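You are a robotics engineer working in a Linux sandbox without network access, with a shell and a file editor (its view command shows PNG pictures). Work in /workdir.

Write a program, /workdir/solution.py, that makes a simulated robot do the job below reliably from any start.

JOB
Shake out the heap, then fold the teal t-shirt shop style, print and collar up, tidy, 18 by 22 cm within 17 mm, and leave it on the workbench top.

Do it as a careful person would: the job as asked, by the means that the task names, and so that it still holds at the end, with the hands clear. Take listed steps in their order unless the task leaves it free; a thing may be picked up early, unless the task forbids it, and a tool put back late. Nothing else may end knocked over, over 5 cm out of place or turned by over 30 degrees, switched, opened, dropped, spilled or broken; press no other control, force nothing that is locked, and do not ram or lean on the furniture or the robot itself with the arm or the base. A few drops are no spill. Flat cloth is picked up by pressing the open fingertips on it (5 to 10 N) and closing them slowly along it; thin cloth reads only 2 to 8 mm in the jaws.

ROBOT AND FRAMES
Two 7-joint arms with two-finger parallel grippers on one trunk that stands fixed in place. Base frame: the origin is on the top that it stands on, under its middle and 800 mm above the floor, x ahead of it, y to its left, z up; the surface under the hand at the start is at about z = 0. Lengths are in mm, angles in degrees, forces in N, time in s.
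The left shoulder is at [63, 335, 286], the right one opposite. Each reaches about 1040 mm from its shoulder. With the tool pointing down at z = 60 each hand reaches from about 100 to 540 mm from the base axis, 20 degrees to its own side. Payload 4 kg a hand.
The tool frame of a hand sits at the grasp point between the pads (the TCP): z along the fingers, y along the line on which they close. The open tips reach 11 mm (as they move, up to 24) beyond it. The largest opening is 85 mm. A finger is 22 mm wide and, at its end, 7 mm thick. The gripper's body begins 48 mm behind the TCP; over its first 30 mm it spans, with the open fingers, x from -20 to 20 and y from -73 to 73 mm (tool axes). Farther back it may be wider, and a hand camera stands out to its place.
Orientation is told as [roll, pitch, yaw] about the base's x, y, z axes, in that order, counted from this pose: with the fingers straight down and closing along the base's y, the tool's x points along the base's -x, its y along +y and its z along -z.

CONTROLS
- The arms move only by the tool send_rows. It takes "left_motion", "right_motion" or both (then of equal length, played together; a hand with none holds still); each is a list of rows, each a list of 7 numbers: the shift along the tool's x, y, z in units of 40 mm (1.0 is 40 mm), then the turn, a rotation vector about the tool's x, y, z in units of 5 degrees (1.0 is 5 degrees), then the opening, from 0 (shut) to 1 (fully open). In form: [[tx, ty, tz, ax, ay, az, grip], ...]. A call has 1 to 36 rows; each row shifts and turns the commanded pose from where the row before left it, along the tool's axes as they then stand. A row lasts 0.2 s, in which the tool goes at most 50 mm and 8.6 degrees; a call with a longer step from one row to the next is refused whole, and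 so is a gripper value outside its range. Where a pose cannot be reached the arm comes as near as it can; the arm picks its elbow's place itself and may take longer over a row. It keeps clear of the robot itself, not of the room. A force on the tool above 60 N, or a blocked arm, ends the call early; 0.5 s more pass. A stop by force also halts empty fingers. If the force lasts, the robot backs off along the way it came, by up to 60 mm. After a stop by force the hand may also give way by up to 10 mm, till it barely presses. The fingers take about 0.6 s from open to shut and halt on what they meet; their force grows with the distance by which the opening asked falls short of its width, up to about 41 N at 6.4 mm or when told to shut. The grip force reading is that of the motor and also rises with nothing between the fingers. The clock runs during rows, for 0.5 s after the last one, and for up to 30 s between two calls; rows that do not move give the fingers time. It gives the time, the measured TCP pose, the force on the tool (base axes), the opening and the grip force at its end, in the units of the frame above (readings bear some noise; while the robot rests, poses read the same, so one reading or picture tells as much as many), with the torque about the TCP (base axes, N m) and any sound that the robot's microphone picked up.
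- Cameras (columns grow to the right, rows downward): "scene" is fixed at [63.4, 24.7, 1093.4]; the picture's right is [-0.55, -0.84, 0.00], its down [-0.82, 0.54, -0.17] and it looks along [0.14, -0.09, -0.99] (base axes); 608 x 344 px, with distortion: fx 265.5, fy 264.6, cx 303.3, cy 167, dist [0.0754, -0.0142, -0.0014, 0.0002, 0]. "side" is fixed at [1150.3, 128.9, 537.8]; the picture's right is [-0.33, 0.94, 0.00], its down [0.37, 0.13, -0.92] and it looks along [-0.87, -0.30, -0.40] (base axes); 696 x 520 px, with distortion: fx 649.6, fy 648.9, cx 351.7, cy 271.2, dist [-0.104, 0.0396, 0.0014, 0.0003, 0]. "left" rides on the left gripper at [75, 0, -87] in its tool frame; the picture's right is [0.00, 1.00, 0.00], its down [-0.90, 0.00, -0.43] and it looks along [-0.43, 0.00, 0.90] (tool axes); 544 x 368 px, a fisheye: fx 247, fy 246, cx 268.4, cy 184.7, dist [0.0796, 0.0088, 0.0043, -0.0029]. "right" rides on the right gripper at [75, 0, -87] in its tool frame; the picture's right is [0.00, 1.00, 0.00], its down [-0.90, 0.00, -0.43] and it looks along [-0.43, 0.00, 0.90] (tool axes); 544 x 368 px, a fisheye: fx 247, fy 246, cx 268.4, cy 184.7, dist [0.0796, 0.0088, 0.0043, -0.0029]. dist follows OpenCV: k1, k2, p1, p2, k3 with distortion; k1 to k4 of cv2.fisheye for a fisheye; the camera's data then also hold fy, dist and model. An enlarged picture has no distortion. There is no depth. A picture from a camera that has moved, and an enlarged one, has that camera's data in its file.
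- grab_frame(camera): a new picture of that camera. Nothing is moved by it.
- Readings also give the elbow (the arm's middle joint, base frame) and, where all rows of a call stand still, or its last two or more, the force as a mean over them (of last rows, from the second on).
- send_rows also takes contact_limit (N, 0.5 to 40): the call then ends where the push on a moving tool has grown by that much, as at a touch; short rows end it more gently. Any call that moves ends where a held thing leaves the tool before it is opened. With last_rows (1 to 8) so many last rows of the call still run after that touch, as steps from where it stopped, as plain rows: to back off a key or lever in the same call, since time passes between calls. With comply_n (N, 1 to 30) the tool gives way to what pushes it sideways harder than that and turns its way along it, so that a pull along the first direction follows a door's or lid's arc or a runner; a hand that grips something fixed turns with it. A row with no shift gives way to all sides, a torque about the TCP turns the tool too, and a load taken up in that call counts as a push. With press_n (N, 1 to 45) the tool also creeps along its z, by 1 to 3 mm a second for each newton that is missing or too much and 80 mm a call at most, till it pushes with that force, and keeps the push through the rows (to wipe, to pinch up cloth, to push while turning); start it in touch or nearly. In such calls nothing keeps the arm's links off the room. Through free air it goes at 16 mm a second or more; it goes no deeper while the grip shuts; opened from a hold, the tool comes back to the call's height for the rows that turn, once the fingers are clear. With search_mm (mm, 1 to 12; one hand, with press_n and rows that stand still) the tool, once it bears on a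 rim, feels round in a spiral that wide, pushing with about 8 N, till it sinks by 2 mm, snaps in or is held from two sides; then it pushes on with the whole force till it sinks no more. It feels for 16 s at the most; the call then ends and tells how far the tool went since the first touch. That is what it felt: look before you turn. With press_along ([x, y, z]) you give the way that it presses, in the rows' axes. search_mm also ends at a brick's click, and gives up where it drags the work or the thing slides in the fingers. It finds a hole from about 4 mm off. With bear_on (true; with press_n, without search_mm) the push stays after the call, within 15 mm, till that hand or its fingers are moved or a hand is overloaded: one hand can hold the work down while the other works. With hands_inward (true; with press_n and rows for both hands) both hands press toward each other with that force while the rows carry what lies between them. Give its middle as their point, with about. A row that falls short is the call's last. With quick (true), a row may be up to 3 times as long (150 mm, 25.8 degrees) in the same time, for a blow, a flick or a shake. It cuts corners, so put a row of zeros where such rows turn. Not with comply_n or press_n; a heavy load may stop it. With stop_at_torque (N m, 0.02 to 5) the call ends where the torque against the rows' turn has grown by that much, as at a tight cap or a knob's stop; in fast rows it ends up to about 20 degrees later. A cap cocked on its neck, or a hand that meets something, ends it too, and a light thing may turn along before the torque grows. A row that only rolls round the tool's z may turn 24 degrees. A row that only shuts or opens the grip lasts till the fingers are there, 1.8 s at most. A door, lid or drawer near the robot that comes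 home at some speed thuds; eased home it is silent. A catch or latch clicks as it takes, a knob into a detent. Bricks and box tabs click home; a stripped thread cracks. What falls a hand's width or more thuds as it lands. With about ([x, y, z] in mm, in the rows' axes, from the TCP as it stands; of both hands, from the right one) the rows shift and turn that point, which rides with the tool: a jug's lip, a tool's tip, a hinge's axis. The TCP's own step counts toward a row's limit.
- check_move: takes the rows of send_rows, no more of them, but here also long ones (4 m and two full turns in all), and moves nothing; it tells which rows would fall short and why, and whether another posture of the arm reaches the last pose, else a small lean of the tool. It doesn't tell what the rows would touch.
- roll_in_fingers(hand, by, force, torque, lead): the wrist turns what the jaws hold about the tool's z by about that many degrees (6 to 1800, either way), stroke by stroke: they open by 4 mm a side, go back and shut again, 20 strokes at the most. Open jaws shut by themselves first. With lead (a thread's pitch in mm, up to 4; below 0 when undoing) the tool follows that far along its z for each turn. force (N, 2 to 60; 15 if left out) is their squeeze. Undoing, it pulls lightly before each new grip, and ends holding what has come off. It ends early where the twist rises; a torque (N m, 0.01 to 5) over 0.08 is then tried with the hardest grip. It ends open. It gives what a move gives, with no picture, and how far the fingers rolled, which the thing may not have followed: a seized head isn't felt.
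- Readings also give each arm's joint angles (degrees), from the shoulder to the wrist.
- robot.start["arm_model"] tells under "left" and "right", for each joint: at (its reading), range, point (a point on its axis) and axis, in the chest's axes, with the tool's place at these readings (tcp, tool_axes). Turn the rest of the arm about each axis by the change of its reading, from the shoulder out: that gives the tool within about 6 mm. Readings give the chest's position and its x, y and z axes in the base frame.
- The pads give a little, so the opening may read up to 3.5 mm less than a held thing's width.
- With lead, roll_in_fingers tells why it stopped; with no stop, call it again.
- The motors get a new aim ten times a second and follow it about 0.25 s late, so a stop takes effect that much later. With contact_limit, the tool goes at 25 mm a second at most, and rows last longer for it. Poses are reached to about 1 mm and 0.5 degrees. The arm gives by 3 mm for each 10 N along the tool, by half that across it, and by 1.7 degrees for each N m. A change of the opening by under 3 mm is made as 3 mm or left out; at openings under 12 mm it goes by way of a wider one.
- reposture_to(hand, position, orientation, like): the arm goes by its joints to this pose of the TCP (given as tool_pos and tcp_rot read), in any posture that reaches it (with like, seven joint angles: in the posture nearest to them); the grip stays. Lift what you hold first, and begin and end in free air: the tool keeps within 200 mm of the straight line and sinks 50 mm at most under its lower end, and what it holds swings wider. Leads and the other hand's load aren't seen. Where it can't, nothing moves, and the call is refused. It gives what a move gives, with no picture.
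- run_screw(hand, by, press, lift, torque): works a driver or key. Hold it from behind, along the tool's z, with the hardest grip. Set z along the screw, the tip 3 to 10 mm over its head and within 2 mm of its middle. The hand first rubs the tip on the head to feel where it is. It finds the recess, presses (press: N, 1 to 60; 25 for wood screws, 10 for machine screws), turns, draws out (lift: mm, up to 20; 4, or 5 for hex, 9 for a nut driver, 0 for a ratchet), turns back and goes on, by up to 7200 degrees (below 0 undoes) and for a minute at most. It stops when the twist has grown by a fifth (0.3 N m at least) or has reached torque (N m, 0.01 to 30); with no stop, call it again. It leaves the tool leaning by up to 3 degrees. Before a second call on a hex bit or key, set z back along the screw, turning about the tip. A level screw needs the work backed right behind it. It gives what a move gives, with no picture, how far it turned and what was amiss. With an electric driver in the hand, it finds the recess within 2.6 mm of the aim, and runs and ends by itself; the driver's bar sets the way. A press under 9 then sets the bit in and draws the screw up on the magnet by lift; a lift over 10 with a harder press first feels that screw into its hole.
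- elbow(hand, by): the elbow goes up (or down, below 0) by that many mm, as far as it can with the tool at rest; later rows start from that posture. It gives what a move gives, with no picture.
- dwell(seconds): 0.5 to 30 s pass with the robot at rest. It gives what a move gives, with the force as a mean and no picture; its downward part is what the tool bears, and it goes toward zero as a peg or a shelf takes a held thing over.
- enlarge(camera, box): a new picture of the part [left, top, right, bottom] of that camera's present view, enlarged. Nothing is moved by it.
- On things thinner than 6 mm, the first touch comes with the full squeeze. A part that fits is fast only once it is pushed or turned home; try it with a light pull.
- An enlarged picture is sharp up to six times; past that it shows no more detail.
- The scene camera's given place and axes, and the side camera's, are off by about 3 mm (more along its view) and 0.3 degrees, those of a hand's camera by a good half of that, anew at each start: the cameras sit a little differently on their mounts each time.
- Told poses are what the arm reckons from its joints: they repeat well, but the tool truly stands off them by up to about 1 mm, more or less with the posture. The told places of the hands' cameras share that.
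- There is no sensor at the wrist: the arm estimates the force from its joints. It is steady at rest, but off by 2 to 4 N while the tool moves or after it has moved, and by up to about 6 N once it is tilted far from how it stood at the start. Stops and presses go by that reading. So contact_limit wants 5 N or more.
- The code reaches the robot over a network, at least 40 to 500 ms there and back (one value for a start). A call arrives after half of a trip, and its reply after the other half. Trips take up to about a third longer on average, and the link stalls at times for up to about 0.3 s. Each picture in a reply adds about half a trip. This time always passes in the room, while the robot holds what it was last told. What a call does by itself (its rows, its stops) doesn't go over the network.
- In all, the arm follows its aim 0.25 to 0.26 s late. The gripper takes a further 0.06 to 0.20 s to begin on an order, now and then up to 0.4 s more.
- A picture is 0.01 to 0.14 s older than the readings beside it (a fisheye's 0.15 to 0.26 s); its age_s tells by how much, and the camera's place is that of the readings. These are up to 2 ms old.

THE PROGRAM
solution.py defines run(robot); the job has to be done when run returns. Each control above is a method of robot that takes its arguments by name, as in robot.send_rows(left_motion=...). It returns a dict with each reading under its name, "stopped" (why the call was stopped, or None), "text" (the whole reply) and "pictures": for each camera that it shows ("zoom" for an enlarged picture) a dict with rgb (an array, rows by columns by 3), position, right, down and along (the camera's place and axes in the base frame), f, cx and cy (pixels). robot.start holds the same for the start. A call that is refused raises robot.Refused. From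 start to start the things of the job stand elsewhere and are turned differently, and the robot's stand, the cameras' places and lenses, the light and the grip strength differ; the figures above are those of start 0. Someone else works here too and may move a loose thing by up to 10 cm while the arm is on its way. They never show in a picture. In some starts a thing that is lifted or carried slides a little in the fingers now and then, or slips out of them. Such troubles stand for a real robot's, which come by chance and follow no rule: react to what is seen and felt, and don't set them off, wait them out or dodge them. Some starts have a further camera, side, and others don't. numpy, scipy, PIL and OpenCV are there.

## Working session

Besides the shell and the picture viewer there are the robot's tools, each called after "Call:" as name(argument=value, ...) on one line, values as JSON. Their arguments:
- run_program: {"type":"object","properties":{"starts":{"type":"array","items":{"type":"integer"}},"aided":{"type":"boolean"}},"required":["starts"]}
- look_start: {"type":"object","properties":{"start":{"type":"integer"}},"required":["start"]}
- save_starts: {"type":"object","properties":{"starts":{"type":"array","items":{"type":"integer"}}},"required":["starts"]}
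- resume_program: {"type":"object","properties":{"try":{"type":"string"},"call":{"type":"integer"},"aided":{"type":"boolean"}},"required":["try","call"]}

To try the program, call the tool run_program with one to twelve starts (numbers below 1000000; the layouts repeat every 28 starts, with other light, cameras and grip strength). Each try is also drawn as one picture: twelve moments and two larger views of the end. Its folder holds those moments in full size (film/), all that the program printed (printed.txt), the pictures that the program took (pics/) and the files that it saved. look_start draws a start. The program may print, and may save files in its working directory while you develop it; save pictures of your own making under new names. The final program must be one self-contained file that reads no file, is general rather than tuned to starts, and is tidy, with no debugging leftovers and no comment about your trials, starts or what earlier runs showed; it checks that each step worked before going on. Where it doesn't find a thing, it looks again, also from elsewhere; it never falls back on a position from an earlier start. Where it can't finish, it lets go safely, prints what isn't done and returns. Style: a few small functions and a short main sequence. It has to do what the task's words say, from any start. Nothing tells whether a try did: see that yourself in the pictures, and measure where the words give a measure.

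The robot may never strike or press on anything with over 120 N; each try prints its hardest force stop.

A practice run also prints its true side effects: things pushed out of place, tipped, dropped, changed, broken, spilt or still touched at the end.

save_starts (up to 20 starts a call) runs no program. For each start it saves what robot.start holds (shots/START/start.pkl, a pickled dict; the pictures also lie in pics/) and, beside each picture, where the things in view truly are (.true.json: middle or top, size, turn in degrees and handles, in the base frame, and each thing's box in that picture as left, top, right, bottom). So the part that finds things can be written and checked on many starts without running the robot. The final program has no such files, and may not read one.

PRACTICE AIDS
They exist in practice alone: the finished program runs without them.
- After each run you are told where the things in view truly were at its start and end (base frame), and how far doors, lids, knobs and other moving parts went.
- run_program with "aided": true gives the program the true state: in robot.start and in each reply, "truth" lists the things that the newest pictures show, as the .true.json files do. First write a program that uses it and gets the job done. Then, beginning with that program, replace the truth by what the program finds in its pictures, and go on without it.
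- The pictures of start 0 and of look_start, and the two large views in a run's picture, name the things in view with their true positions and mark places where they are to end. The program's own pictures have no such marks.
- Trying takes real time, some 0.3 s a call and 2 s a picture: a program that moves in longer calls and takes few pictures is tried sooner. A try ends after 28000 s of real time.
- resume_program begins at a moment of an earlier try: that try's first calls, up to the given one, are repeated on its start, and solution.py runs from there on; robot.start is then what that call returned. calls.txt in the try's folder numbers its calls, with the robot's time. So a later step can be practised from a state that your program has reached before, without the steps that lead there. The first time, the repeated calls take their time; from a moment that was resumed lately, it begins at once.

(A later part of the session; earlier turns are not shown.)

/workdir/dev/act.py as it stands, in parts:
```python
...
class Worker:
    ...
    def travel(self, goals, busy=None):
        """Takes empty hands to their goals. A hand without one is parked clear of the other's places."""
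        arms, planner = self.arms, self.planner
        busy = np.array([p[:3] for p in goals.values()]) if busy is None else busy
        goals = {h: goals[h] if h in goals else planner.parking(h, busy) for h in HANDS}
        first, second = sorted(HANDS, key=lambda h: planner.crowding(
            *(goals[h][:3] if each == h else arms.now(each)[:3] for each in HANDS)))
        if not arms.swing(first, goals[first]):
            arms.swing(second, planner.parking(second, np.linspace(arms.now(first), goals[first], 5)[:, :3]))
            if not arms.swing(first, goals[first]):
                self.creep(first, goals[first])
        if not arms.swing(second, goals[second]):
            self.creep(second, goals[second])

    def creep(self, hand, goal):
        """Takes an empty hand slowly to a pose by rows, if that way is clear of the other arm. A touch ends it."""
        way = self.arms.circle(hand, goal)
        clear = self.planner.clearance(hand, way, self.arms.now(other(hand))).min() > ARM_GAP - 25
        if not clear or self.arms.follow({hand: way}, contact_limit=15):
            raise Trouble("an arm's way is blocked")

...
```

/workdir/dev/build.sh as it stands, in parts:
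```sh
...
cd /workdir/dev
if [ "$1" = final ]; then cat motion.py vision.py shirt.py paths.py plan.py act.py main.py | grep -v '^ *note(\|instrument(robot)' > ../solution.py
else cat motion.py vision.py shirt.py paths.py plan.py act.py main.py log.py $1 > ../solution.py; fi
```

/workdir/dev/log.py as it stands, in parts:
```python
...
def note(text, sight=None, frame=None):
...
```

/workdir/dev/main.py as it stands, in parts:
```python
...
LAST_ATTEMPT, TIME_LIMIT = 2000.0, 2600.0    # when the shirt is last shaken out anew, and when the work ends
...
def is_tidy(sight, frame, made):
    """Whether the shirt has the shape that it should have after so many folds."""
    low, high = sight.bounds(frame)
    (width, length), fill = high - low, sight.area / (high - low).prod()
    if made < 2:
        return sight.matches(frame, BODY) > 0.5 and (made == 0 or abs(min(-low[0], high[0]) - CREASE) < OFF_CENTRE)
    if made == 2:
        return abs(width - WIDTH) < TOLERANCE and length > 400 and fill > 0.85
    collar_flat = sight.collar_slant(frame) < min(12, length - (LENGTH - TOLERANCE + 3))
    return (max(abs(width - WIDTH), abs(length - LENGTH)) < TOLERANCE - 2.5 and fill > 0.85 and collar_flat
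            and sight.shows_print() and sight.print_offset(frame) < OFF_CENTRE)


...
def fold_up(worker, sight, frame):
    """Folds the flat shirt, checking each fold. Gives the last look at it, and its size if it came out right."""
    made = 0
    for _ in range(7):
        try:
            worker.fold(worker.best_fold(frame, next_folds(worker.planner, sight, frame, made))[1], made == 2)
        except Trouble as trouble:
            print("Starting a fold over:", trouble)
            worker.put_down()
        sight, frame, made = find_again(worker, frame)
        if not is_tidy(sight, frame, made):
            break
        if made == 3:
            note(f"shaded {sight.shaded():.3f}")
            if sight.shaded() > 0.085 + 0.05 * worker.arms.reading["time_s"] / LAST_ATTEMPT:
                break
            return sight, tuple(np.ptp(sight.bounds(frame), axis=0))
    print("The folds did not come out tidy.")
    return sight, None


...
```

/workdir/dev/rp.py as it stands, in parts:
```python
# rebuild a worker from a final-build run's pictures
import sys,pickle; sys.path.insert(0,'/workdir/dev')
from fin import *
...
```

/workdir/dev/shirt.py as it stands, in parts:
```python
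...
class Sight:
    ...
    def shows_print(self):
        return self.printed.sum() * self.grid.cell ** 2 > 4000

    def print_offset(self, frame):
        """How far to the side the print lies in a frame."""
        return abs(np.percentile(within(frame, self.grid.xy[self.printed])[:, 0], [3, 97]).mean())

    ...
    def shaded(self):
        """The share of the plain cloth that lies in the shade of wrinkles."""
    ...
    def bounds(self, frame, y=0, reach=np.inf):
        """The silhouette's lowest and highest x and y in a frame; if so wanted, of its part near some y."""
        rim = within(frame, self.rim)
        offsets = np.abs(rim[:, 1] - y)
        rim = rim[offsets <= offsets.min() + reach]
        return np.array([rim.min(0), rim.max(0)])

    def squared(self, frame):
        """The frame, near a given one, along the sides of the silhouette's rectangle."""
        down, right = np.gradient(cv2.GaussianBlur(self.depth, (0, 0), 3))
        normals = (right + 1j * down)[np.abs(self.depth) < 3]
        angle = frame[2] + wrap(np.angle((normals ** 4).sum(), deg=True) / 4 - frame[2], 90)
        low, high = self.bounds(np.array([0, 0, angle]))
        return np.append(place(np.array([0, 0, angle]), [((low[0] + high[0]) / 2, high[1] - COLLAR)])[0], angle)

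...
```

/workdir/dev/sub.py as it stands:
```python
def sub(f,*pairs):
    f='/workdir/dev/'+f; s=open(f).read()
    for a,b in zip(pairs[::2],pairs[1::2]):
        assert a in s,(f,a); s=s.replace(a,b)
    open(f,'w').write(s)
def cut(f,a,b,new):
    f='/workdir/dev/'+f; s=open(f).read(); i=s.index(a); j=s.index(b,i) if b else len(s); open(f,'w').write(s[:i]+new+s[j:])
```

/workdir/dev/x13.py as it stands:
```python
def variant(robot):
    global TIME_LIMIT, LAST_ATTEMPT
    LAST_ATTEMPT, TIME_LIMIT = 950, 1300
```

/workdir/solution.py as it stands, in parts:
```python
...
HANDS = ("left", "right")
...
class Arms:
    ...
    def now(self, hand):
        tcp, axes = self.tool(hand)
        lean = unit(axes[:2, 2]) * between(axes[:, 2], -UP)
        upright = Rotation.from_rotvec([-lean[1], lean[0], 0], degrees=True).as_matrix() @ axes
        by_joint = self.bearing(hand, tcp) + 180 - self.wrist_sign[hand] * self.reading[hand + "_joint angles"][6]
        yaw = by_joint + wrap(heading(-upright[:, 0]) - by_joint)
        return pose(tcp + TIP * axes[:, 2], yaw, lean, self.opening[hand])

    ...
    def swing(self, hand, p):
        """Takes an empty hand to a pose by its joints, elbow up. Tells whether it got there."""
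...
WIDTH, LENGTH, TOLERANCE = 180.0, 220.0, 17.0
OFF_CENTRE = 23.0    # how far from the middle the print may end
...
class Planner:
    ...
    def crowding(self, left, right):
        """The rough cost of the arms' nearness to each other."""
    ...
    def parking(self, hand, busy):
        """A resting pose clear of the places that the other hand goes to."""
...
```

```bash
cd /workdir && cat > /tmp/e.py <<'EOF'
import sys; sys.path.insert(0,'/workdir/dev')
from sub import *
cut('act.py','        first, second = sorted(HANDS, key=lambda h: planner.crowding(','    def creep(','''        order = sorted(HANDS, key=lambda h: planner.crowding(
            *(goals[h][:3] if each == h else arms.now(each)[:3] for each in HANDS)))
        for first, second in (order, order[::-1]):
            if not arms.swing(first, goals[first]):
                arms.swing(second, planner.parking(second, np.linspace(arms.now(first), goals[first], 5)[:, :3]))
                if not arms.swing(first, goals[first]):
                    self.creep(first, goals[first])
            if arms.swing(second, goals[second]):
                return
        self.creep(second, goals[second])

''')
sub('shirt.py','''    def squared(self, frame):''','''    def fill(self, frame):
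        """The share of its rectangle in a frame that the silhouette covers."""
        return self.area / np.ptp(self.bounds(frame), axis=0).prod()

    def squared(self, frame):''')
sub('main.py','''    (width, length), fill = high - low, sight.area / (high - low).prod()
''','''    width, length = high - low
''','length > 400 and fill > 0.85','length > 400 and sight.fill(frame) > 0.85',
 '''    return (max(abs(width - WIDTH), abs(length - LENGTH)) < TOLERANCE - 2.5 and fill > 0.85 and collar_flat
            and sight.shows_print() and sight.print_offset(frame) < OFF_CENTRE)
''','''    return (max(abs(width - WIDTH), abs(length - LENGTH)) < TOLERANCE - 2.5 and collar_flat
            and sight.shows_print() and sight.print_offset(frame) < OFF_CENTRE)


def is_smooth(sight, frame, time_s):
    """Whether the folded shirt has few wrinkles and nothing sticks out. Small flaws count for less as time runs out."""
    late = min(time_s / LAST_ATTEMPT, 1)
    return sight.shaded() < 0.085 + 0.05 * late and sight.fill(frame) > 0.88 - 0.03 * late
''','''        if not is_tidy(sight, frame, made):
            break
        if made == 3:
            note(f"shaded {sight.shaded():.3f}")
            if sight.shaded() > 0.085 + 0.05 * worker.arms.reading["time_s"] / LAST_ATTEMPT:
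                break
''','''        if not is_tidy(sight, frame, made) or made == 3 and not is_smooth(sight, frame, worker.arms.reading["time_s"]):
            break
        if made == 3:
''')
EOF
python3 /tmp/e.py && sh dev/build.sh final && python3 -m py_compile solution.py && python3 dev/rp.py 019_start174:23 -165 | head -14; sh dev/build.sh x13.py; cp solution.py /tmp/dev_sol.py; sh dev/build.sh final; (SRC=/tmp/dev_sol.py OUT=a python3 -u dev/mock.py 0 6 2 > /tmp/m1 2>&1 & SRC=/tmp/dev_sol.py OUT=b python3 -u dev/mock.py 4 9 16 > /tmp/m2 2>&1; wait); cat /tmp/m1 /tmp/m2 | cut -c1-170
```

```text
frame [ 274. -218. -164.]
85.33465729980057
[ 204. -196.    0.  -23.   28.    2.    0.] [ 339. -178.    0.  196.   -1.   16.    0.] [124. 188. 184. 189.]
[ 204. -196.   14.  -23.    4.  -14.    0.] [ 339. -178.   14.  196.    0.    0.    0.] [149. 143. 143. 143.]
[ 193. -177.   73.  -23.    4.  -15.    0.] [ 337. -154.   81.  196.    0.    0.    0.] [157. 151. 152. 152.]
[ 179. -128.  125.  -23.    4.  -15.    0.] [321. -99. 139. 196. -21.   1.   0.] [184. 184. 189. 189.]
[159. -60. 155. -23.   0.  -0.   0.] [299. -23. 172. 196. -20.  -3.   0.] [175. 180. 183. 184.]
[137.  14. 158. -23.   0.  -0.   0.] [274.  60. 175. 196. -19.  -6.   0.] [173. 180. 184. 184.]
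[118.  81. 133. -23.   0.  -0.   0.] [253. 134. 146. 196. -19.  -8.   0.] [173. 180. 184. 184.]
[104. 126.  84. -23.  -3.  15.   0.] [238. 185.  92. 196. -18. -10.   0.] [135. 189. 192. 193.]
[ 98. 149.  22. -23.  -3.  15.   0.] [231. 210.  22. 196. -27.   8.   0.] [187. 188. 191. 192.]
now {'left': array([322., 283., 381.,  60., -19., -34.,  85.]), 'right': array([297., -96., 430., 320., -16.,  14.,  85.])} 
goals {'left': array([ 197., -212.,  150.,  -23.,   28.,    2.,   44.]), 'right': array([ 345., -200.,  150.,  196.,   -1.,   16.,   44.])} [109. 148. 197. 201.]
first right
  0 tip [] {'strain': 18, 'j7': 105, 'arm': 320, 'mast': 263, 'cam': 236, 'post': 227}
  lay [] {'strain': 1, 'j7': 118, 'arm': 171, 'mast': 130, 'cam': 149, 'post': 139}
  lay [] {'strain': 6, 'j7': 108, 'arm': 165, 'mast': 181, 'cam': 93, 'post': 178}
  side [] {'strain': 0, 'j7': 132, 'arm': 243, 'mast': 250, 'cam': 210, 'post': 273}
  side [] {'strain': 6, 'j7': 106, 'arm': 149, 'mast': 139, 'cam': 103, 'post': 87}
  top [] {'strain': 1, 'j7': 121, 'arm': 181, 'mast': 175, 'cam': 103, 'post': 175}
Folded to 176 by 221 mm.

0: sim 175 cpu 80
  6 tip [] {'strain': 7, 'j7': 104, 'arm': 335, 'mast': 296, 'cam': 236, 'post': 262}
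  lay [] {'strain': 0, 'j7': 131, 'arm': 190, 'mast': 212, 'cam': 190, 'post': 187}
  lay [] {'strain': 1, 'j7': 150, 'arm': 136, 'mast': 120, 'cam': 111, 'post': 125}
  side [] {'strain': 0, 'j7': 130, 'arm': 206, 'mast': 215, 'cam': 114, 'post': 176}
  drag [] {'strain': 1, 'j7': 132, 'arm': 233, 'mast': 270, 'cam': 131, 'post': 238}
  side [] {'strain': 5, 'j7': 111, 'arm': 132, 'mast': 125, 'cam': 107, 'post': 69}
  top [] {'strain': 5, 'j7': 127, 'arm': 145, 'mast': 174, 'cam': 89, 'post': 135}
Folded to 168 by 220 mm.

6: sim 209 cpu 91
  2 tip [] {'strain': 2, 'j7': 143, 'arm': 241, 'mast': 164, 'cam': 166, 'post': 162}
  lay [] {'strain': 1, 'j7': 115, 'arm': 165, 'mast': 166, 'cam': 108, 'post': 104}
  lay ['l strain 24 j7 -76 z 266', 'l strain 35 j7 -61 z 224'] {'strain': 43, 'j7': 113, 'arm': 179, 'mast': 181, 'cam': 98, 'post': 178}
  side [] {'strain': 0, 'j7': 132, 'arm': 258, 'mast': 264, 'cam': 205, 'post': 291}
  side [] {'strain': 9, 'j7': 117, 'arm': 159, 'mast': 136, 'cam': 120, 'post': 106}
  top [] {'strain': 1, 'j7': 122, 'arm': 182, 'mast': 176, 'cam': 105, 'post': 176}
Folded to 170 by 221 mm.

2: sim 182 cpu 77
  4 tip ['r strain 0 j7 173 z 266'] {'strain': 13, 'j7': 105, 'arm': 320, 'mast': 263, 'cam': 236, 'post': 227}
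  lay [] {'strain': 1, 'j7': 118, 'arm': 195, 'mast': 138, 'cam': 169, 'post': 138}
  lay [] {'strain': 6, 'j7': 121, 'arm': 165, 'mast': 181, 'cam': 93, 'post': 178}
  side [] {'strain': 0, 'j7': 132, 'arm': 129, 'mast': 120, 'cam': 89, 'post': 70}
  side [] {'strain': 0, 'j7': 135, 'arm': 208, 'mast': 221, 'cam': 203, 'post': 215}
  top [] {'strain': 1, 'j7': 126, 'arm': 177, 'mast': 141, 'cam': 113, 'post': 141}
Folded to 176 by 221 mm.

4: sim 173 cpu 75
  9 tip ['l strain 20 j7 -31 z 310'] {'strain': 21, 'j7': 112, 'arm': 219, 'mast': 251, 'cam': 204, 'post': 251}
  lay [] {'strain': 0, 'j7': 135, 'arm': 190, 'mast': 212, 'cam': 190, 'post': 186}
  lay [] {'strain': 3, 'j7': 150, 'arm': 127, 'mast': 115, 'cam': 104, 'post': 115}
  side [] {'strain': 0, 'j7': 134, 'arm': 199, 'mast': 231, 'cam': 106, 'post': 188}
  drag [] {'strain': 0, 'j7': 121, 'arm': 230, 'mast': 261, 'cam': 119, 'post': 244}
  side [] {'strain': 5, 'j7': 108, 'arm': 129, 'mast': 131, 'cam': 88, 'post': 81}
  top [] {'strain': 3, 'j7': 114, 'arm': 108, 'mast': 183, 'cam': 84, 'post': 140}
Folded to 167 by 220 mm.

9: sim 205 cpu 93
  16 tip [] {'strain': 0, 'j7': 146, 'arm': 134, 'mast': 273, 'cam': 80, 'post': 347}
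  lay [] {'strain': 0, 'j7': 120, 'arm': 171, 'mast': 129, 'cam': 175, 'post': 171}
  lay [] {'strain': 6, 'j7': 111, 'arm': 166, 'mast': 243, 'cam': 114, 'post': 174}
  side [] {'strain': 0, 'j7': 130, 'arm': 173, 'mast': 127, 'cam': 101, 'post': 86}
  side [] {'strain': 0, 'j7': 138, 'arm': 260, 'mast': 249, 'cam': 204, 'post': 248}
  top [] {'strain': 15, 'j7': 121, 'arm': 182, 'mast': 229, 'cam': 112, 'post': 207}
Folded to 170 by 220 mm.

16: sim 181 cpu 77
```

```bash
cd /workdir && wc -l solution.py && grep -n "crowd\|0\.05" dev/paths.py dev/plan.py | head -30
```

```text
1456 solution.py
dev/plan.py:83:    def crowding(self, left, right):
dev/plan.py:148:            cost = 0.5 * (self.effort("left", left) + self.effort("right", right)) + 0.1 * self.crowding(left, right)
dev/plan.py:150:            cost = self.leaning((left, right), square)[0] + 0.05 * self.crowding(left, right)
dev/plan.py:248:            return (self.paths(*ends.values(), rough) + drawing + 0.1 * self.crowding(*ends.values())[..., 0]
dev/plan.py:249:                    + 0.05 * norm(ends[other(head_hand)][..., 0, :2] - start))
dev/plan.py:299:        both = (costs["left"][:, None] + costs["right"] + 4 * self.crowding(tips[:, None], tips)
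dev/plan.py:318:                 + 10 * over(-self.bench.read("aloft", spots[:, 0])) + 0.05 * norm(spots[:, 0] - self.arms.now(hand)[:3]))
```

```bash
cd /workdir && cat solution.py | sed -n 1,520p
```

```text
"""Shakes out a t-shirt, lays it flat on its print, and folds it shop style.

Lengths are in mm and angles in degrees, in the robot's base frame. A "frame" (x, y, angle)
places the shirt's own coordinates on the bench: origin at the back of the neck, y toward the collar.
"""
import contextlib
import itertools

import cv2
import numpy as np
from scipy.optimize import least_squares
from scipy.spatial.transform import Rotation

HANDS = ("left", "right")
UPPER_ARM, FOREARM, WRIST_TO_TIP = 421.0, 314.0, 333.5
TIP = 24.0                # shut fingertips beyond the TCP
OPEN, PINCH = 85.0, 44.0    # the largest opening, and the one that a pinch begins with
DOWN = np.diag([-1.0, 1.0, -1.0])
UP = np.array([0.0, 0.0, 1.0])
MAST = np.array([(0.0, 0, 0), (0, 0, 90), (-141, 0, 1000)])    # the camera's mast


class Trouble(Exception):
    """A step did not work; the shirt is put down and looked at again."""


class Unfinished(Exception):
    """The job cannot be finished."""


# ---------------------------------------------------------------- geometry

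def norm(v):
    return np.linalg.norm(v, axis=-1)


def unit(v):
    return np.asarray(v, float) / np.maximum(norm(v), 1e-9)[..., None]


def heading(v):
    return np.degrees(np.arctan2(v[..., 1], v[..., 0]))


def toward(angle):
    return np.stack([np.cos(np.radians(angle)), np.sin(np.radians(angle))], -1)


def across(v):
    return np.stack([-v[..., 1], v[..., 0]], -1)


def between(a, b):
    return np.degrees(np.arccos(np.clip((unit(a) * unit(b)).sum(-1), -1, 1)))


def wrap(angle, period=360):
    return (angle + period / 2) % period - period / 2


def over(value):
    return np.maximum(value, 0)


def at(xy, z):
    xy = np.asarray(xy, float)[..., :2]
    return np.concatenate([xy, np.broadcast_to(z, xy.shape[:-1])[..., None]], -1)


def gap(point, a, b):
    """Distance, seen from above, of a point from the stretch between a and b."""
    way, offset = b[..., :2] - a[..., :2], point[..., :2] - a[..., :2]
    share = np.clip((offset * way).sum(-1) / ((way * way).sum(-1) + 1e-9), 0, 1)
    return norm(offset - share[..., None] * way)


def apart(a, b):
    """The least distance between two chains of straight links, each given by its joints."""
    def dot(p, q):
        return np.einsum("i...,i...", p, q)

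    a, b = (np.moveaxis(np.array(chain, np.float32, ndmin=max(a.ndim, b.ndim)), (-2, -1), (0, 1)).copy() for chain in (a, b))
    least = np.inf
    for (p, u), (q, v) in itertools.product(zip(a, np.diff(a, axis=0)), zip(b, np.diff(b, axis=0))):
        w, s = p - q, 0.5
        uu, vv, uv, uw, vw = dot(u, u) + 1e-3, dot(v, v) + 1e-3, dot(u, v), dot(u, w), dot(v, w)
        for _ in range(3):
            t = np.clip((vw + s * uv) / vv, 0, 1)
            s = np.clip((t * uv - uw) / uu, 0, 1)
        nearest = w + s * u - t * v
        least = np.minimum(least, dot(nearest, nearest))
    return np.sqrt(least)


def place(frame, points):
    """Points given in a frame (or in many frames), in the base frame; a height is kept."""
    points = np.asarray(points, float)
    x_axis = toward(frame[..., None, 2])
    xy = frame[..., None, :2] + points[:, :1] * x_axis + points[:, 1:2] * across(x_axis)
    return at(xy, points[:, 2]) if points.shape[1] == 3 else xy


def within(frame, points):
    """Base-frame points in a frame's own coordinates."""
    return (np.asarray(points)[..., :2] - frame[:2]) @ toward(frame[2] + np.array([0, 90])).T


def along(polygon, spacing):
    """Evenly spaced points on a closed polygon."""
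    return np.vstack([np.linspace(a, b, int(np.ceil(norm(b - a) / spacing)), endpoint=False)
                      for a, b in zip(polygon, np.roll(polygon, -1, 0))])


# ---------------------------------------------------------------- arms

def pose(tip, yaw, lean=(0, 0), opening=0):
    """Fingertip place, yaw, the way the fingers lean (degrees, as a level vector), opening."""
    p = np.zeros((*np.broadcast_shapes(np.shape(tip)[:-1], np.shape(yaw), np.shape(lean)[:-1]), 7))
    p[..., :3], p[..., 3], p[..., 4:6], p[..., 6] = tip, yaw, lean, opening
    return p


def axes_of(p):
    lean = Rotation.from_rotvec([p[5], -p[4], 0], degrees=True)
    return (lean * Rotation.from_euler("z", p[3], degrees=True)).as_matrix() @ DOWN


def finger_axis(lean):
    angle = np.radians(norm(lean))
    return at(unit(lean) * np.sin(angle)[..., None], -np.cos(angle))


def arm_links(shoulder, tip, lean):
    """An elbow-up arm's joints (palm, wrist, elbow, shoulder) and its strain, 0 where the pose is comfortable."""
    axis = finger_axis(lean)
    wrist = tip - WRIST_TO_TIP * axis
    span, ahead = norm(wrist - shoulder), unit(wrist - shoulder)
    forward = np.clip((UPPER_ARM ** 2 + span ** 2 - FOREARM ** 2) / (2 * span), -UPPER_ARM, UPPER_ARM)
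    upward = np.sqrt(UPPER_ARM ** 2 - forward ** 2)
    elbow = shoulder + ahead * forward[..., None] + unit(UP - ahead[..., 2:] * ahead) * upward[..., None]
    outward = unit((tip - shoulder)[..., :2])
    elbow_out, wrist_out = (((joint - shoulder)[..., :2] * outward).sum(-1) for joint in (elbow, wrist))
    links = np.stack(np.broadcast_arrays(tip - 100 * axis, wrist, elbow, shoulder), -2)
    return links, (over(span - 712) + over(275 - span) + over(200 - wrist_out) + over(35 - elbow_out)
                   + 5 * over(between(wrist - elbow, axis) - 109) + over(105 - apart(links, MAST)))


class Arms:
    def __init__(self, robot):
        self.robot = robot
        self.reading = dict(robot.start)
        model = robot.start["arm_model"]
        self.shoulder = {h: at(model[h]["point"][0], 0) + robot.start["chest position"] for h in HANDS}
        self.base_sign = {h: np.sign(model[h]["axis"][0][2]) for h in HANDS}
        self.wrist_sign = {h: np.sign(np.dot(model[h]["axis"][6], model[h]["tool_axes"][2])) for h in HANDS}
        self.opening = {h: min(self.width(h), OPEN) for h in HANDS}

    def width(self, hand):
        return self.reading[hand + "_gripper_width"]

    def holds(self, hand):
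        return self.opening[hand] < 10 and self.width(hand) > 1.2

    def tool(self, hand):
        turn = Rotation.from_euler("xyz", self.reading[hand + "_tcp_rot"], degrees=True)
        return np.array(self.reading[hand + "_tool_pos"], float), turn.as_matrix() @ DOWN

    def wrist(self, hand):
        tcp, axes = self.tool(hand)
        return tcp - (WRIST_TO_TIP - TIP) * axes[:, 2]

    def bearing(self, hand, xy):
        return heading(np.asarray(xy)[..., :2] - self.shoulder[hand][:2])

    def yaw_range(self, hand, links, lean):
        """The lowest and highest yaw that keep the last joint clear of its ends, however the elbow stands."""
        forearm, axis = links[..., 1, :] - links[..., 2, :], finger_axis(lean)
        bend = forearm - axis * (forearm * axis).sum(-1, keepdims=True)
        middle = self.bearing(hand, links[..., 0, :]) + 180
        skew = wrap(heading(bend + axis * bend[..., 2:] / (1 - axis[..., 2:])) - middle, 180)
        return middle + over(skew) - 150, middle - over(-skew) + 150

    def now(self, hand):
        tcp, axes = self.tool(hand)
        lean = unit(axes[:2, 2]) * between(axes[:, 2], -UP)
        upright = Rotation.from_rotvec([-lean[1], lean[0], 0], degrees=True).as_matrix() @ axes
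        by_joint = self.bearing(hand, tcp) + 180 - self.wrist_sign[hand] * self.reading[hand + "_joint angles"][6]
        yaw = by_joint + wrap(heading(-upright[:, 0]) - by_joint)
        return pose(tcp + TIP * axes[:, 2], yaw, lean, self.opening[hand])

    def bodies(self):
        """The robot and its mast as spheres (x, y, z, radius)."""
        links = [((0, 0, 0), (0, 0, 45), 52), ((35, 0, 90), (-75, 0, 90), 34), (*MAST[1:], 24)]
        for hand in HANDS:
            shoulder, elbow, wrist = self.shoulder[hand], self.reading[hand + "_elbow"], self.wrist(hand)
            links += [(at(shoulder, 0), shoulder, 56), (shoulder, elbow, 66), (elbow, wrist, 66),
                      (wrist, self.tool(hand)[0], 72)]
        return np.array([[*p, radius] for a, b, radius in links for p in np.linspace(a, b, 24)])

    def reach(self, hand, tip, yaw=None, lean=(0, 0), opening=None):
        """The pose at a tip, leaning as near to the wish as the arm's reach allows."""
        tip, extra = np.asarray(tip, float), np.arange(-45, 71, 2.5)
        leans = np.asarray(lean) + extra[:, None] * toward(self.bearing(hand, tip))
        links, strain = arm_links(self.shoulder[hand], tip, leans)
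        best = np.argmin(10 * strain + np.abs(extra) + 100 * over(norm(leans) - 38 - tip[2] / 4))
        yaw = np.clip(self.now(hand)[3] if yaw is None else yaw, *self.yaw_range(hand, links[best], leans[best]))
        return pose(tip, yaw, leans[best], self.opening[hand] if opening is None else opening)

    def send(self, rows, **options):
        self.reading.update(self.robot.send_rows(**{h + "_motion": r for h, r in rows.items()}, **options))
        return self.reading["stopped"]

    def rows(self, hand, poses):
        tcp, axes = self.tool(hand)
        rows = []
        for p in poses:
            new_axes = axes_of(p)
            new_tcp = p[:3] - TIP * new_axes[:, 2]
            turn = Rotation.from_matrix(axes.T @ new_axes).as_rotvec(degrees=True)
            rows.append([*(axes.T @ (new_tcp - tcp) / 40), *(turn / 5), p[6] / OPEN])
            tcp, axes = new_tcp, new_axes
        return np.array(rows).tolist()

    def follow(self, ways, step=44.0, **options):
        """Takes each hand through its list of poses, all hands in time with each other."""
        ways = {h: np.array([self.now(h), *way]) for h, way in ways.items()}
        legs = np.diff(list(ways.values()), axis=1)
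        counts = np.maximum(norm(legs[..., :3]) / step, norm(legs[..., 3:6]) / 7).max(0).astype(int) + 1
        paths = {h: np.vstack([np.linspace(way[i], way[i + 1], count + 1)[1:] for i, count in enumerate(counts)])
                 for h, way in ways.items()}
        bearings = [self.bearing(h, path[:, :3] - WRIST_TO_TIP * finger_axis(path[:, 4:6])) for h, path in paths.items()]
        sweeps = np.append(0, np.abs(wrap(np.diff(bearings))).max(0, initial=0))
        shares = np.cumsum(np.maximum(sweeps / 40, 1 / 35))    # the elbows lag in a sweep, so long ones are split
        calls = np.ceil(shares / shares[-1] * np.ceil(shares[-1]) - 1e-6)
        for call in np.unique(calls):
            if sweeps[calls == call].sum() > 12:
                self.raise_elbows()
            parts = {h: path[calls == call] for h, path in paths.items()}
            self.opening.update({h: part[-1][6] for h, part in parts.items()})
            stopped = self.send({h: self.rows(h, part) for h, part in parts.items()}, **options)
            if stopped and "contact_limit" in options:
                return True
            if stopped or any(norm(self.now(h)[:3] - part[-1][:3]) > 30 for h, part in parts.items()):
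                raise Trouble((stopped or "a hand fell short of its aim").split(";")[0])
        return False

    def raise_elbows(self):
        for hand in HANDS:
            sideways = across(toward(self.bearing(hand, self.wrist(hand))))
            if abs((self.reading[hand + "_elbow"] - self.shoulder[hand])[:2] @ sideways) > 70:
                self.reading.update(self.robot.elbow(hand=hand, by=200))

    def swing(self, hand, p):
        """Takes an empty hand to a pose by its joints, elbow up. Tells whether it got there."""
        shoulder, axes = self.shoulder[hand], axes_of(p)
        _, wrist, elbow, _ = arm_links(shoulder, p[:3], p[4:6])[0]
        bearing = self.bearing(hand, wrist)
        like = [self.base_sign[hand] * bearing, between(elbow - shoulder, UP), 0,
                between(elbow - shoulder, wrist - elbow), 0, between(wrist - elbow, axes[:, 2]),
                self.wrist_sign[hand] * wrap(bearing + 180 - p[3])]
        try:
            self.reading.update(self.robot.reposture_to(
                hand=hand, position=(p[:3] - TIP * axes[:, 2]).tolist(), like=np.array(like).tolist(),
                orientation=Rotation.from_matrix(axes @ DOWN).as_euler("xyz", degrees=True).tolist()))
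        except self.robot.Refused:
            return False
        return norm(self.now(hand)[:3] - p[:3]) < 30

    def circle(self, hand, goal):
        """The poses on a way round a hand's own base to a goal."""
        shoulder, ends = self.shoulder[hand][:2], np.array([self.now(hand), goal])
        way = np.linspace(*ends, 13)
        way[:, :2] = shoulder + (np.linspace(*norm(ends[:, :2] - shoulder), len(way))[:, None]
                                 * toward(np.linspace(*self.bearing(hand, ends), len(way))))
        return np.array([self.reach(hand, p[:3], p[3], p[4:6]) for p in way[1:]])


# ---------------------------------------------------------------- pictures

def project(picture, points):
    """Pixels of base-frame points in a picture; -1 for points that it cannot show."""
    local = (points - picture["position"]) @ np.array([picture["right"], picture["down"], picture["along"]]).T
    depth = np.maximum(local[..., 2], 1e-6)
    x, y = local[..., 0] / depth, local[..., 1] / depth
    r2 = x * x + y * y
    k = picture.get("dist")
    if picture.get("model") == "fisheye":
        angle = np.arctan(np.sqrt(r2))
        scale = angle * np.polyval([*k[3::-1], 1], angle ** 2) / np.sqrt(r2 + 1e-12)
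        x, y = x * scale, y * scale
    elif k is not None:
        scale = np.polyval([k[4], k[1], k[0], 1], r2)
        x, y = (x * scale + 2 * k[2] * x * y + k[3] * (r2 + 2 * x * x),
                y * scale + k[2] * (r2 + 2 * y * y) + 2 * k[3] * x * y)
    pixels = np.stack([picture["cx"] + picture["f"] * x, picture["cy"] + picture.get("fy", picture["f"]) * y], -1)
    return np.where((r2 < 3.0)[..., None], pixels, -1)


class Grid:
    """A square of the bench plane as an image: columns along x, rows along y."""

    def __init__(self, middle, size, cell):
        self.origin, self.cell, self.count = np.asarray(middle[:2], float) - size / 2, cell, int(size / cell)
        self.xy = self.place(np.stack(np.meshgrid(np.arange(self.count), np.arange(self.count)), -1))

    def place(self, cells):
        return self.origin + cells * self.cell

    def cells(self, xy):
        return (np.asarray(xy)[..., :2] - self.origin) / self.cell

    def read(self, image, xy):
        cells = np.clip(np.rint(self.cells(xy)).astype(int), 0, self.count - 1)
        return image[cells[..., 1], cells[..., 0]]

    def warp(self, picture, image, height=0.0):
        pixels = project(picture, at(self.xy, height)).astype(np.float32)
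        return cv2.remap(image, pixels, None, cv2.INTER_LINEAR)


def grow(mask, cells):
    """Dilates a mask, or erodes it where cells is below zero."""
    disc = cv2.getStructuringElement(cv2.MORPH_ELLIPSE, (2 * abs(cells) + 1,) * 2)
    return (cv2.dilate if cells > 0 else cv2.erode)(mask.astype(np.uint8), disc) > 0


def bridge(mask, cells):
    """Closes a mask's narrow gaps, or takes its narrow parts away where cells is below zero."""
    return grow(grow(mask, cells), -cells)


def largest_part(mask, count=1):
    """The largest connected part of a mask, or some of the largest, with the holes filled."""
    contours = cv2.findContours(mask.astype(np.uint8), cv2.RETR_EXTERNAL, cv2.CHAIN_APPROX_NONE)[0]
    return cv2.drawContours(np.zeros(mask.shape, np.uint8), sorted(contours, key=cv2.contourArea)[-count:], -1, 1, -1) > 0


def rooted(mask, seeds, share=0.3):
    """The connected parts of a mask that hold some seeds, at least a share of what the best part holds."""
    labels = cv2.connectedComponents(mask.astype(np.uint8), connectivity=4)[1]
    roots = np.bincount(labels[seeds & mask], minlength=labels.max() + 1)
    return (roots > share * roots.max())[labels]


def convex(mask):
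    hull = np.zeros(mask.shape, np.uint8)
    if mask.any():
        cv2.fillConvexPoly(hull, cv2.convexHull(cv2.findNonZero(mask.astype(np.uint8))), 1)
    return hull > 0


def depth_in(mask):
    """Distance in cells from a mask's edge: above zero inside it, below zero outside."""
    inside, outside = (cv2.distanceTransform(m.astype(np.uint8), cv2.DIST_L2, 5) for m in (mask, ~mask))
    return np.where(mask, inside - 0.5, 0.5 - outside)


def is_teal(rgb, least=0.12, tinge=0.14):
    red, green, blue = np.moveaxis(rgb.astype(np.float32), -1, 0)
    return (green - red > least * (green + red) + 4) & (np.abs(green - blue) < tinge * (green + blue) + 2)


def clear_pixels(picture, bodies):
    """Where a picture shows the room, not the robot (given as spheres) or the lens's rim."""
    rows, columns = picture["rgb"].shape[:2]
    clear = np.zeros((rows, columns), np.uint8)
    clear[2:-2, 2:-2] = 1
    depths = (bodies[:, :3] - picture["position"]) @ picture["along"]
    for (column, row), depth, radius in zip(project(picture, bodies[:, :3]), depths, bodies[:, 3]):
        if depth > 130 and (column, row) != (-1, -1):
            cv2.circle(clear, (int(column), int(row)), int(picture["f"] * radius / depth), 0, -1)
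    if picture.get("model") == "fisheye":
        row, column = np.mgrid[:rows, :columns]
        right, down = (column - picture["cx"]) / picture["f"], (row - picture["cy"]) / picture["f"]
        fingers = (down > 0.1) & ((np.abs(right) > 0.28) | (down > 0.52))
        clear[fingers | (np.hypot(right, down) > 1.15)] = 0
    return clear


class View:
    """Some pictures of the same moment, and the robot's body as it stood then."""

    def __init__(self, pictures, bodies):
        self.pictures = [(p, clear_pixels(p, bodies)) for p in pictures]

    def layers(self, grid, height=0.0):
        """Each picture on a grid: its colours, where they count, and whether a hand's camera took it."""
        for picture, clear in self.pictures:
            yield (grid.warp(picture, picture["rgb"], height), grid.warp(picture, clear, height) > 0,
                   picture.get("model") == "fisheye")


class Bench:
    """The map of the bench. Every picture votes on each cell that it shows.

    It tells how far a place is from the top's rim (inland), from any thing (free) and from both (room),
    and how far inside the space over the top and the open floor beside it (aloft).
    """

    def __init__(self):
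        self.grid = Grid((200, 0), 2400, 6)
        self.bare, self.plain = np.zeros((2, self.grid.count, self.grid.count))
        self.maps = dict.fromkeys(("inland", "free", "room", "aloft"), self.bare - 100)

    def read(self, name, xy):
        return self.grid.read(self.maps[name], xy)

    def spots(self, room, every=3):
        spots = self.grid.xy[::every, ::every].reshape(-1, 2)
        return spots[self.read("room", spots) > room]

    def find_cloth(self, view):
        """The middle of the largest patch that is plainly teal, or None."""
        teal = np.any([is_teal(rgb, 0.17, 0.08) for rgb, _, _ in view.layers(self.grid, 20)], 0)
        patch = largest_part(bridge(teal, -2))
        return self.grid.xy[patch].mean(0) if patch.sum() * self.grid.cell ** 2 > 8000 else None

    def add(self, view, cloth_middle):
        for rgb, seen, close in view.layers(self.grid):
            cloth = largest_part(is_teal(rgb) & (norm(self.grid.xy - cloth_middle) < 330))
            colour = np.log(cv2.GaussianBlur(rgb.astype(np.float32), (0, 0), 0.8) + 8)
            light, tint = colour.mean(-1), colour - colour.mean(-1, keepdims=True)
            slope = np.hypot(*(cv2.Sobel(light, -1, *d) for d in ((1, 0), (0, 1)))) / 8
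            seen, cloth = grow(seen, -2), grow(cloth, 3)
            smooth = seen & (slope < 0.025) & ~cloth
            known = self.maps["room"] > 40
            seeds = smooth & (known if known.any() else grow(cloth, 10))
            if seeds.sum() < 150:
                continue
            alike = (norm(tint - np.median(tint[seeds], 0)) < 0.08) & (np.abs(light - np.median(light[seeds])) < 0.42)
            bare = grow(rooted(bridge(smooth & alike, -2), seeds, 0.01 if known.any() else 0.3), 1)
            votes = np.select([bare, ~seen, cloth, grow(cloth, 5)], [1, 0, 0.2, -0.1], -0.45)
            self.bare = np.clip(self.bare + votes * (1 if close else 0.3), -2, 2)
            self.plain += seen * np.where(slope < 0.04, 1, -1.5)
            self.measure()

    def measure(self):
        top = bridge(self.bare > 0, 3)
        hull = convex(largest_part(top))
        air = grow(grow(cv2.blur(np.float32(self.plain > 0), (13, 13)) > 0.7, -14), 19) & ~grow(hull, -3)
        space = largest_part(rooted(hull | bridge(air, -6), hull))
        masks = {"inland": hull, "free": space & (top | air), "room": top & hull, "aloft": space}
        self.maps = {name: depth_in(mask) * self.grid.cell for name, mask in masks.items()}


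# ---------------------------------------------------------------- the shirt

def both_sides(half):
    half = np.array(half, float)
    return np.vstack([half, half[::-1] * [-1, 1]])


COLLAR, HEM, SIDE = 13.0, -418.0, 155.0
INSET, TIP_INSET = 26.0, 32.0    # how far inside an edge or a tip the cloth is held
OUTLINE = both_sides([(10, -3), (30, 0), (52, COLLAR), (62, 4), (143, -34), (200, -72), (249, -115),
                      (189, -187), (SIDE, -170), (SIDE, HEM)])
RIM = along(OUTLINE, 6)
BODY = RIM[np.where(RIM[:, 1] > -190, np.abs(RIM[:, 0]) < 120, True)]
HEM_END, SHOULDERS = RIM[RIM[:, 1] < -300], RIM[RIM[:, 1] > -60]
CUFF = RIM[(RIM[:, 0] > 150) & (RIM[:, 1] > -215)] - OUTLINE[6]
PRINT = np.mgrid[-56:57:4, -212:-95:4].reshape(2, -1).T
COVER = np.vstack([along(OUTLINE, 50), np.mgrid[-90:91:60, -360:-59:60].reshape(2, -1).T])


class Sight:
    """The shirt's silhouette on the bench. The scene camera counts only where no hand's camera sees."""

    def __init__(self, view, middle):
        self.view, self.grid = view, Grid(middle, 1020, 2)
        teal, seen, light = np.zeros((3, self.grid.count, self.grid.count), np.float32)
        for rgb, clear, close in view.layers(self.grid, 4):
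            weight = clear * (1.0 if close else 0.01)
            cloth = largest_part(bridge(is_teal(rgb), 5), 4)
            teal, seen, light = teal + weight * cloth, seen + weight, light + weight * rgb[..., 0]
        self.take(largest_part(bridge(teal > 0.6 * seen, 4)))
        if self.area:
            self.seen, self.hidden = seen > 0, (seen[grow(self.mask, 4) & ~self.mask] < 1).mean()
            light /= seen + 1e-6
            self.printed = grow(self.mask, -2) & (light > 1.8 * np.median(light[self.mask]))

    def take(self, mask):
        self.mask, self.area = mask, mask.sum() * self.grid.cell ** 2
        self.depth = cv2.GaussianBlur(depth_in(mask), (0, 0), 1) * self.grid.cell
        if self.area:
            self.middle = self.grid.xy[mask].mean(0)
            self.rim = self.grid.xy[mask & ~grow(mask, -1)]
            self.hull = cv2.convexHull(self.rim.astype(np.float32))[:, 0].astype(float)

    def depth_at(self, xy):
        cells = self.grid.cells(xy).astype(np.float32).reshape(1, -1, 2)
        return cv2.remap(self.depth, cells, None, cv2.INTER_LINEAR, borderMode=cv2.BORDER_REPLICATE)[0]

    def shows_print(self):
        return self.printed.sum() * self.grid.cell ** 2 > 4000

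    def print_offset(self, frame):
        """How far to the side the print lies in a frame."""
        return abs(np.percentile(within(frame, self.grid.xy[self.printed])[:, 0], [3, 97]).mean())

    def collar_slant(self, frame):
        """How much farther one peak of the folded shirt's collar reaches than the other."""
        x, y = within(frame, self.rim).T
        return abs(y[x < -20].min() - y[x > 20].min())

    def shaded(self):
        """The share of the plain cloth that lies in the shade of wrinkles."""
        shares = []
        for rgb, clear, close in self.view.layers(self.grid, 20):
            red, green = (cv2.GaussianBlur(rgb[..., i].astype(np.float32), (0, 0), 1.5) for i in (0, 1))
            plain = grow(self.mask & clear & is_teal(rgb) & (red < 1.35 * np.median(red[self.mask])), -4)
            if close and plain.sum() > 1000:
                shares.append((green[plain] < 0.77 * np.median(green[plain])).mean())
        return np.mean(shares or 0)

    def face_up(self, frame):
        return self.grid.read(self.printed, place(frame, PRINT)).mean() > 0.035

    def fit(self, angles=range(0, 360, 4)):
        """The frame, at about one of some angles, in which most of the shirt's outline lies on the silhouette's edge."""
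        fits = [least_squares(lambda f: self.depth_at(place(f, RIM)), frame, loss="arctan", f_scale=7,
```

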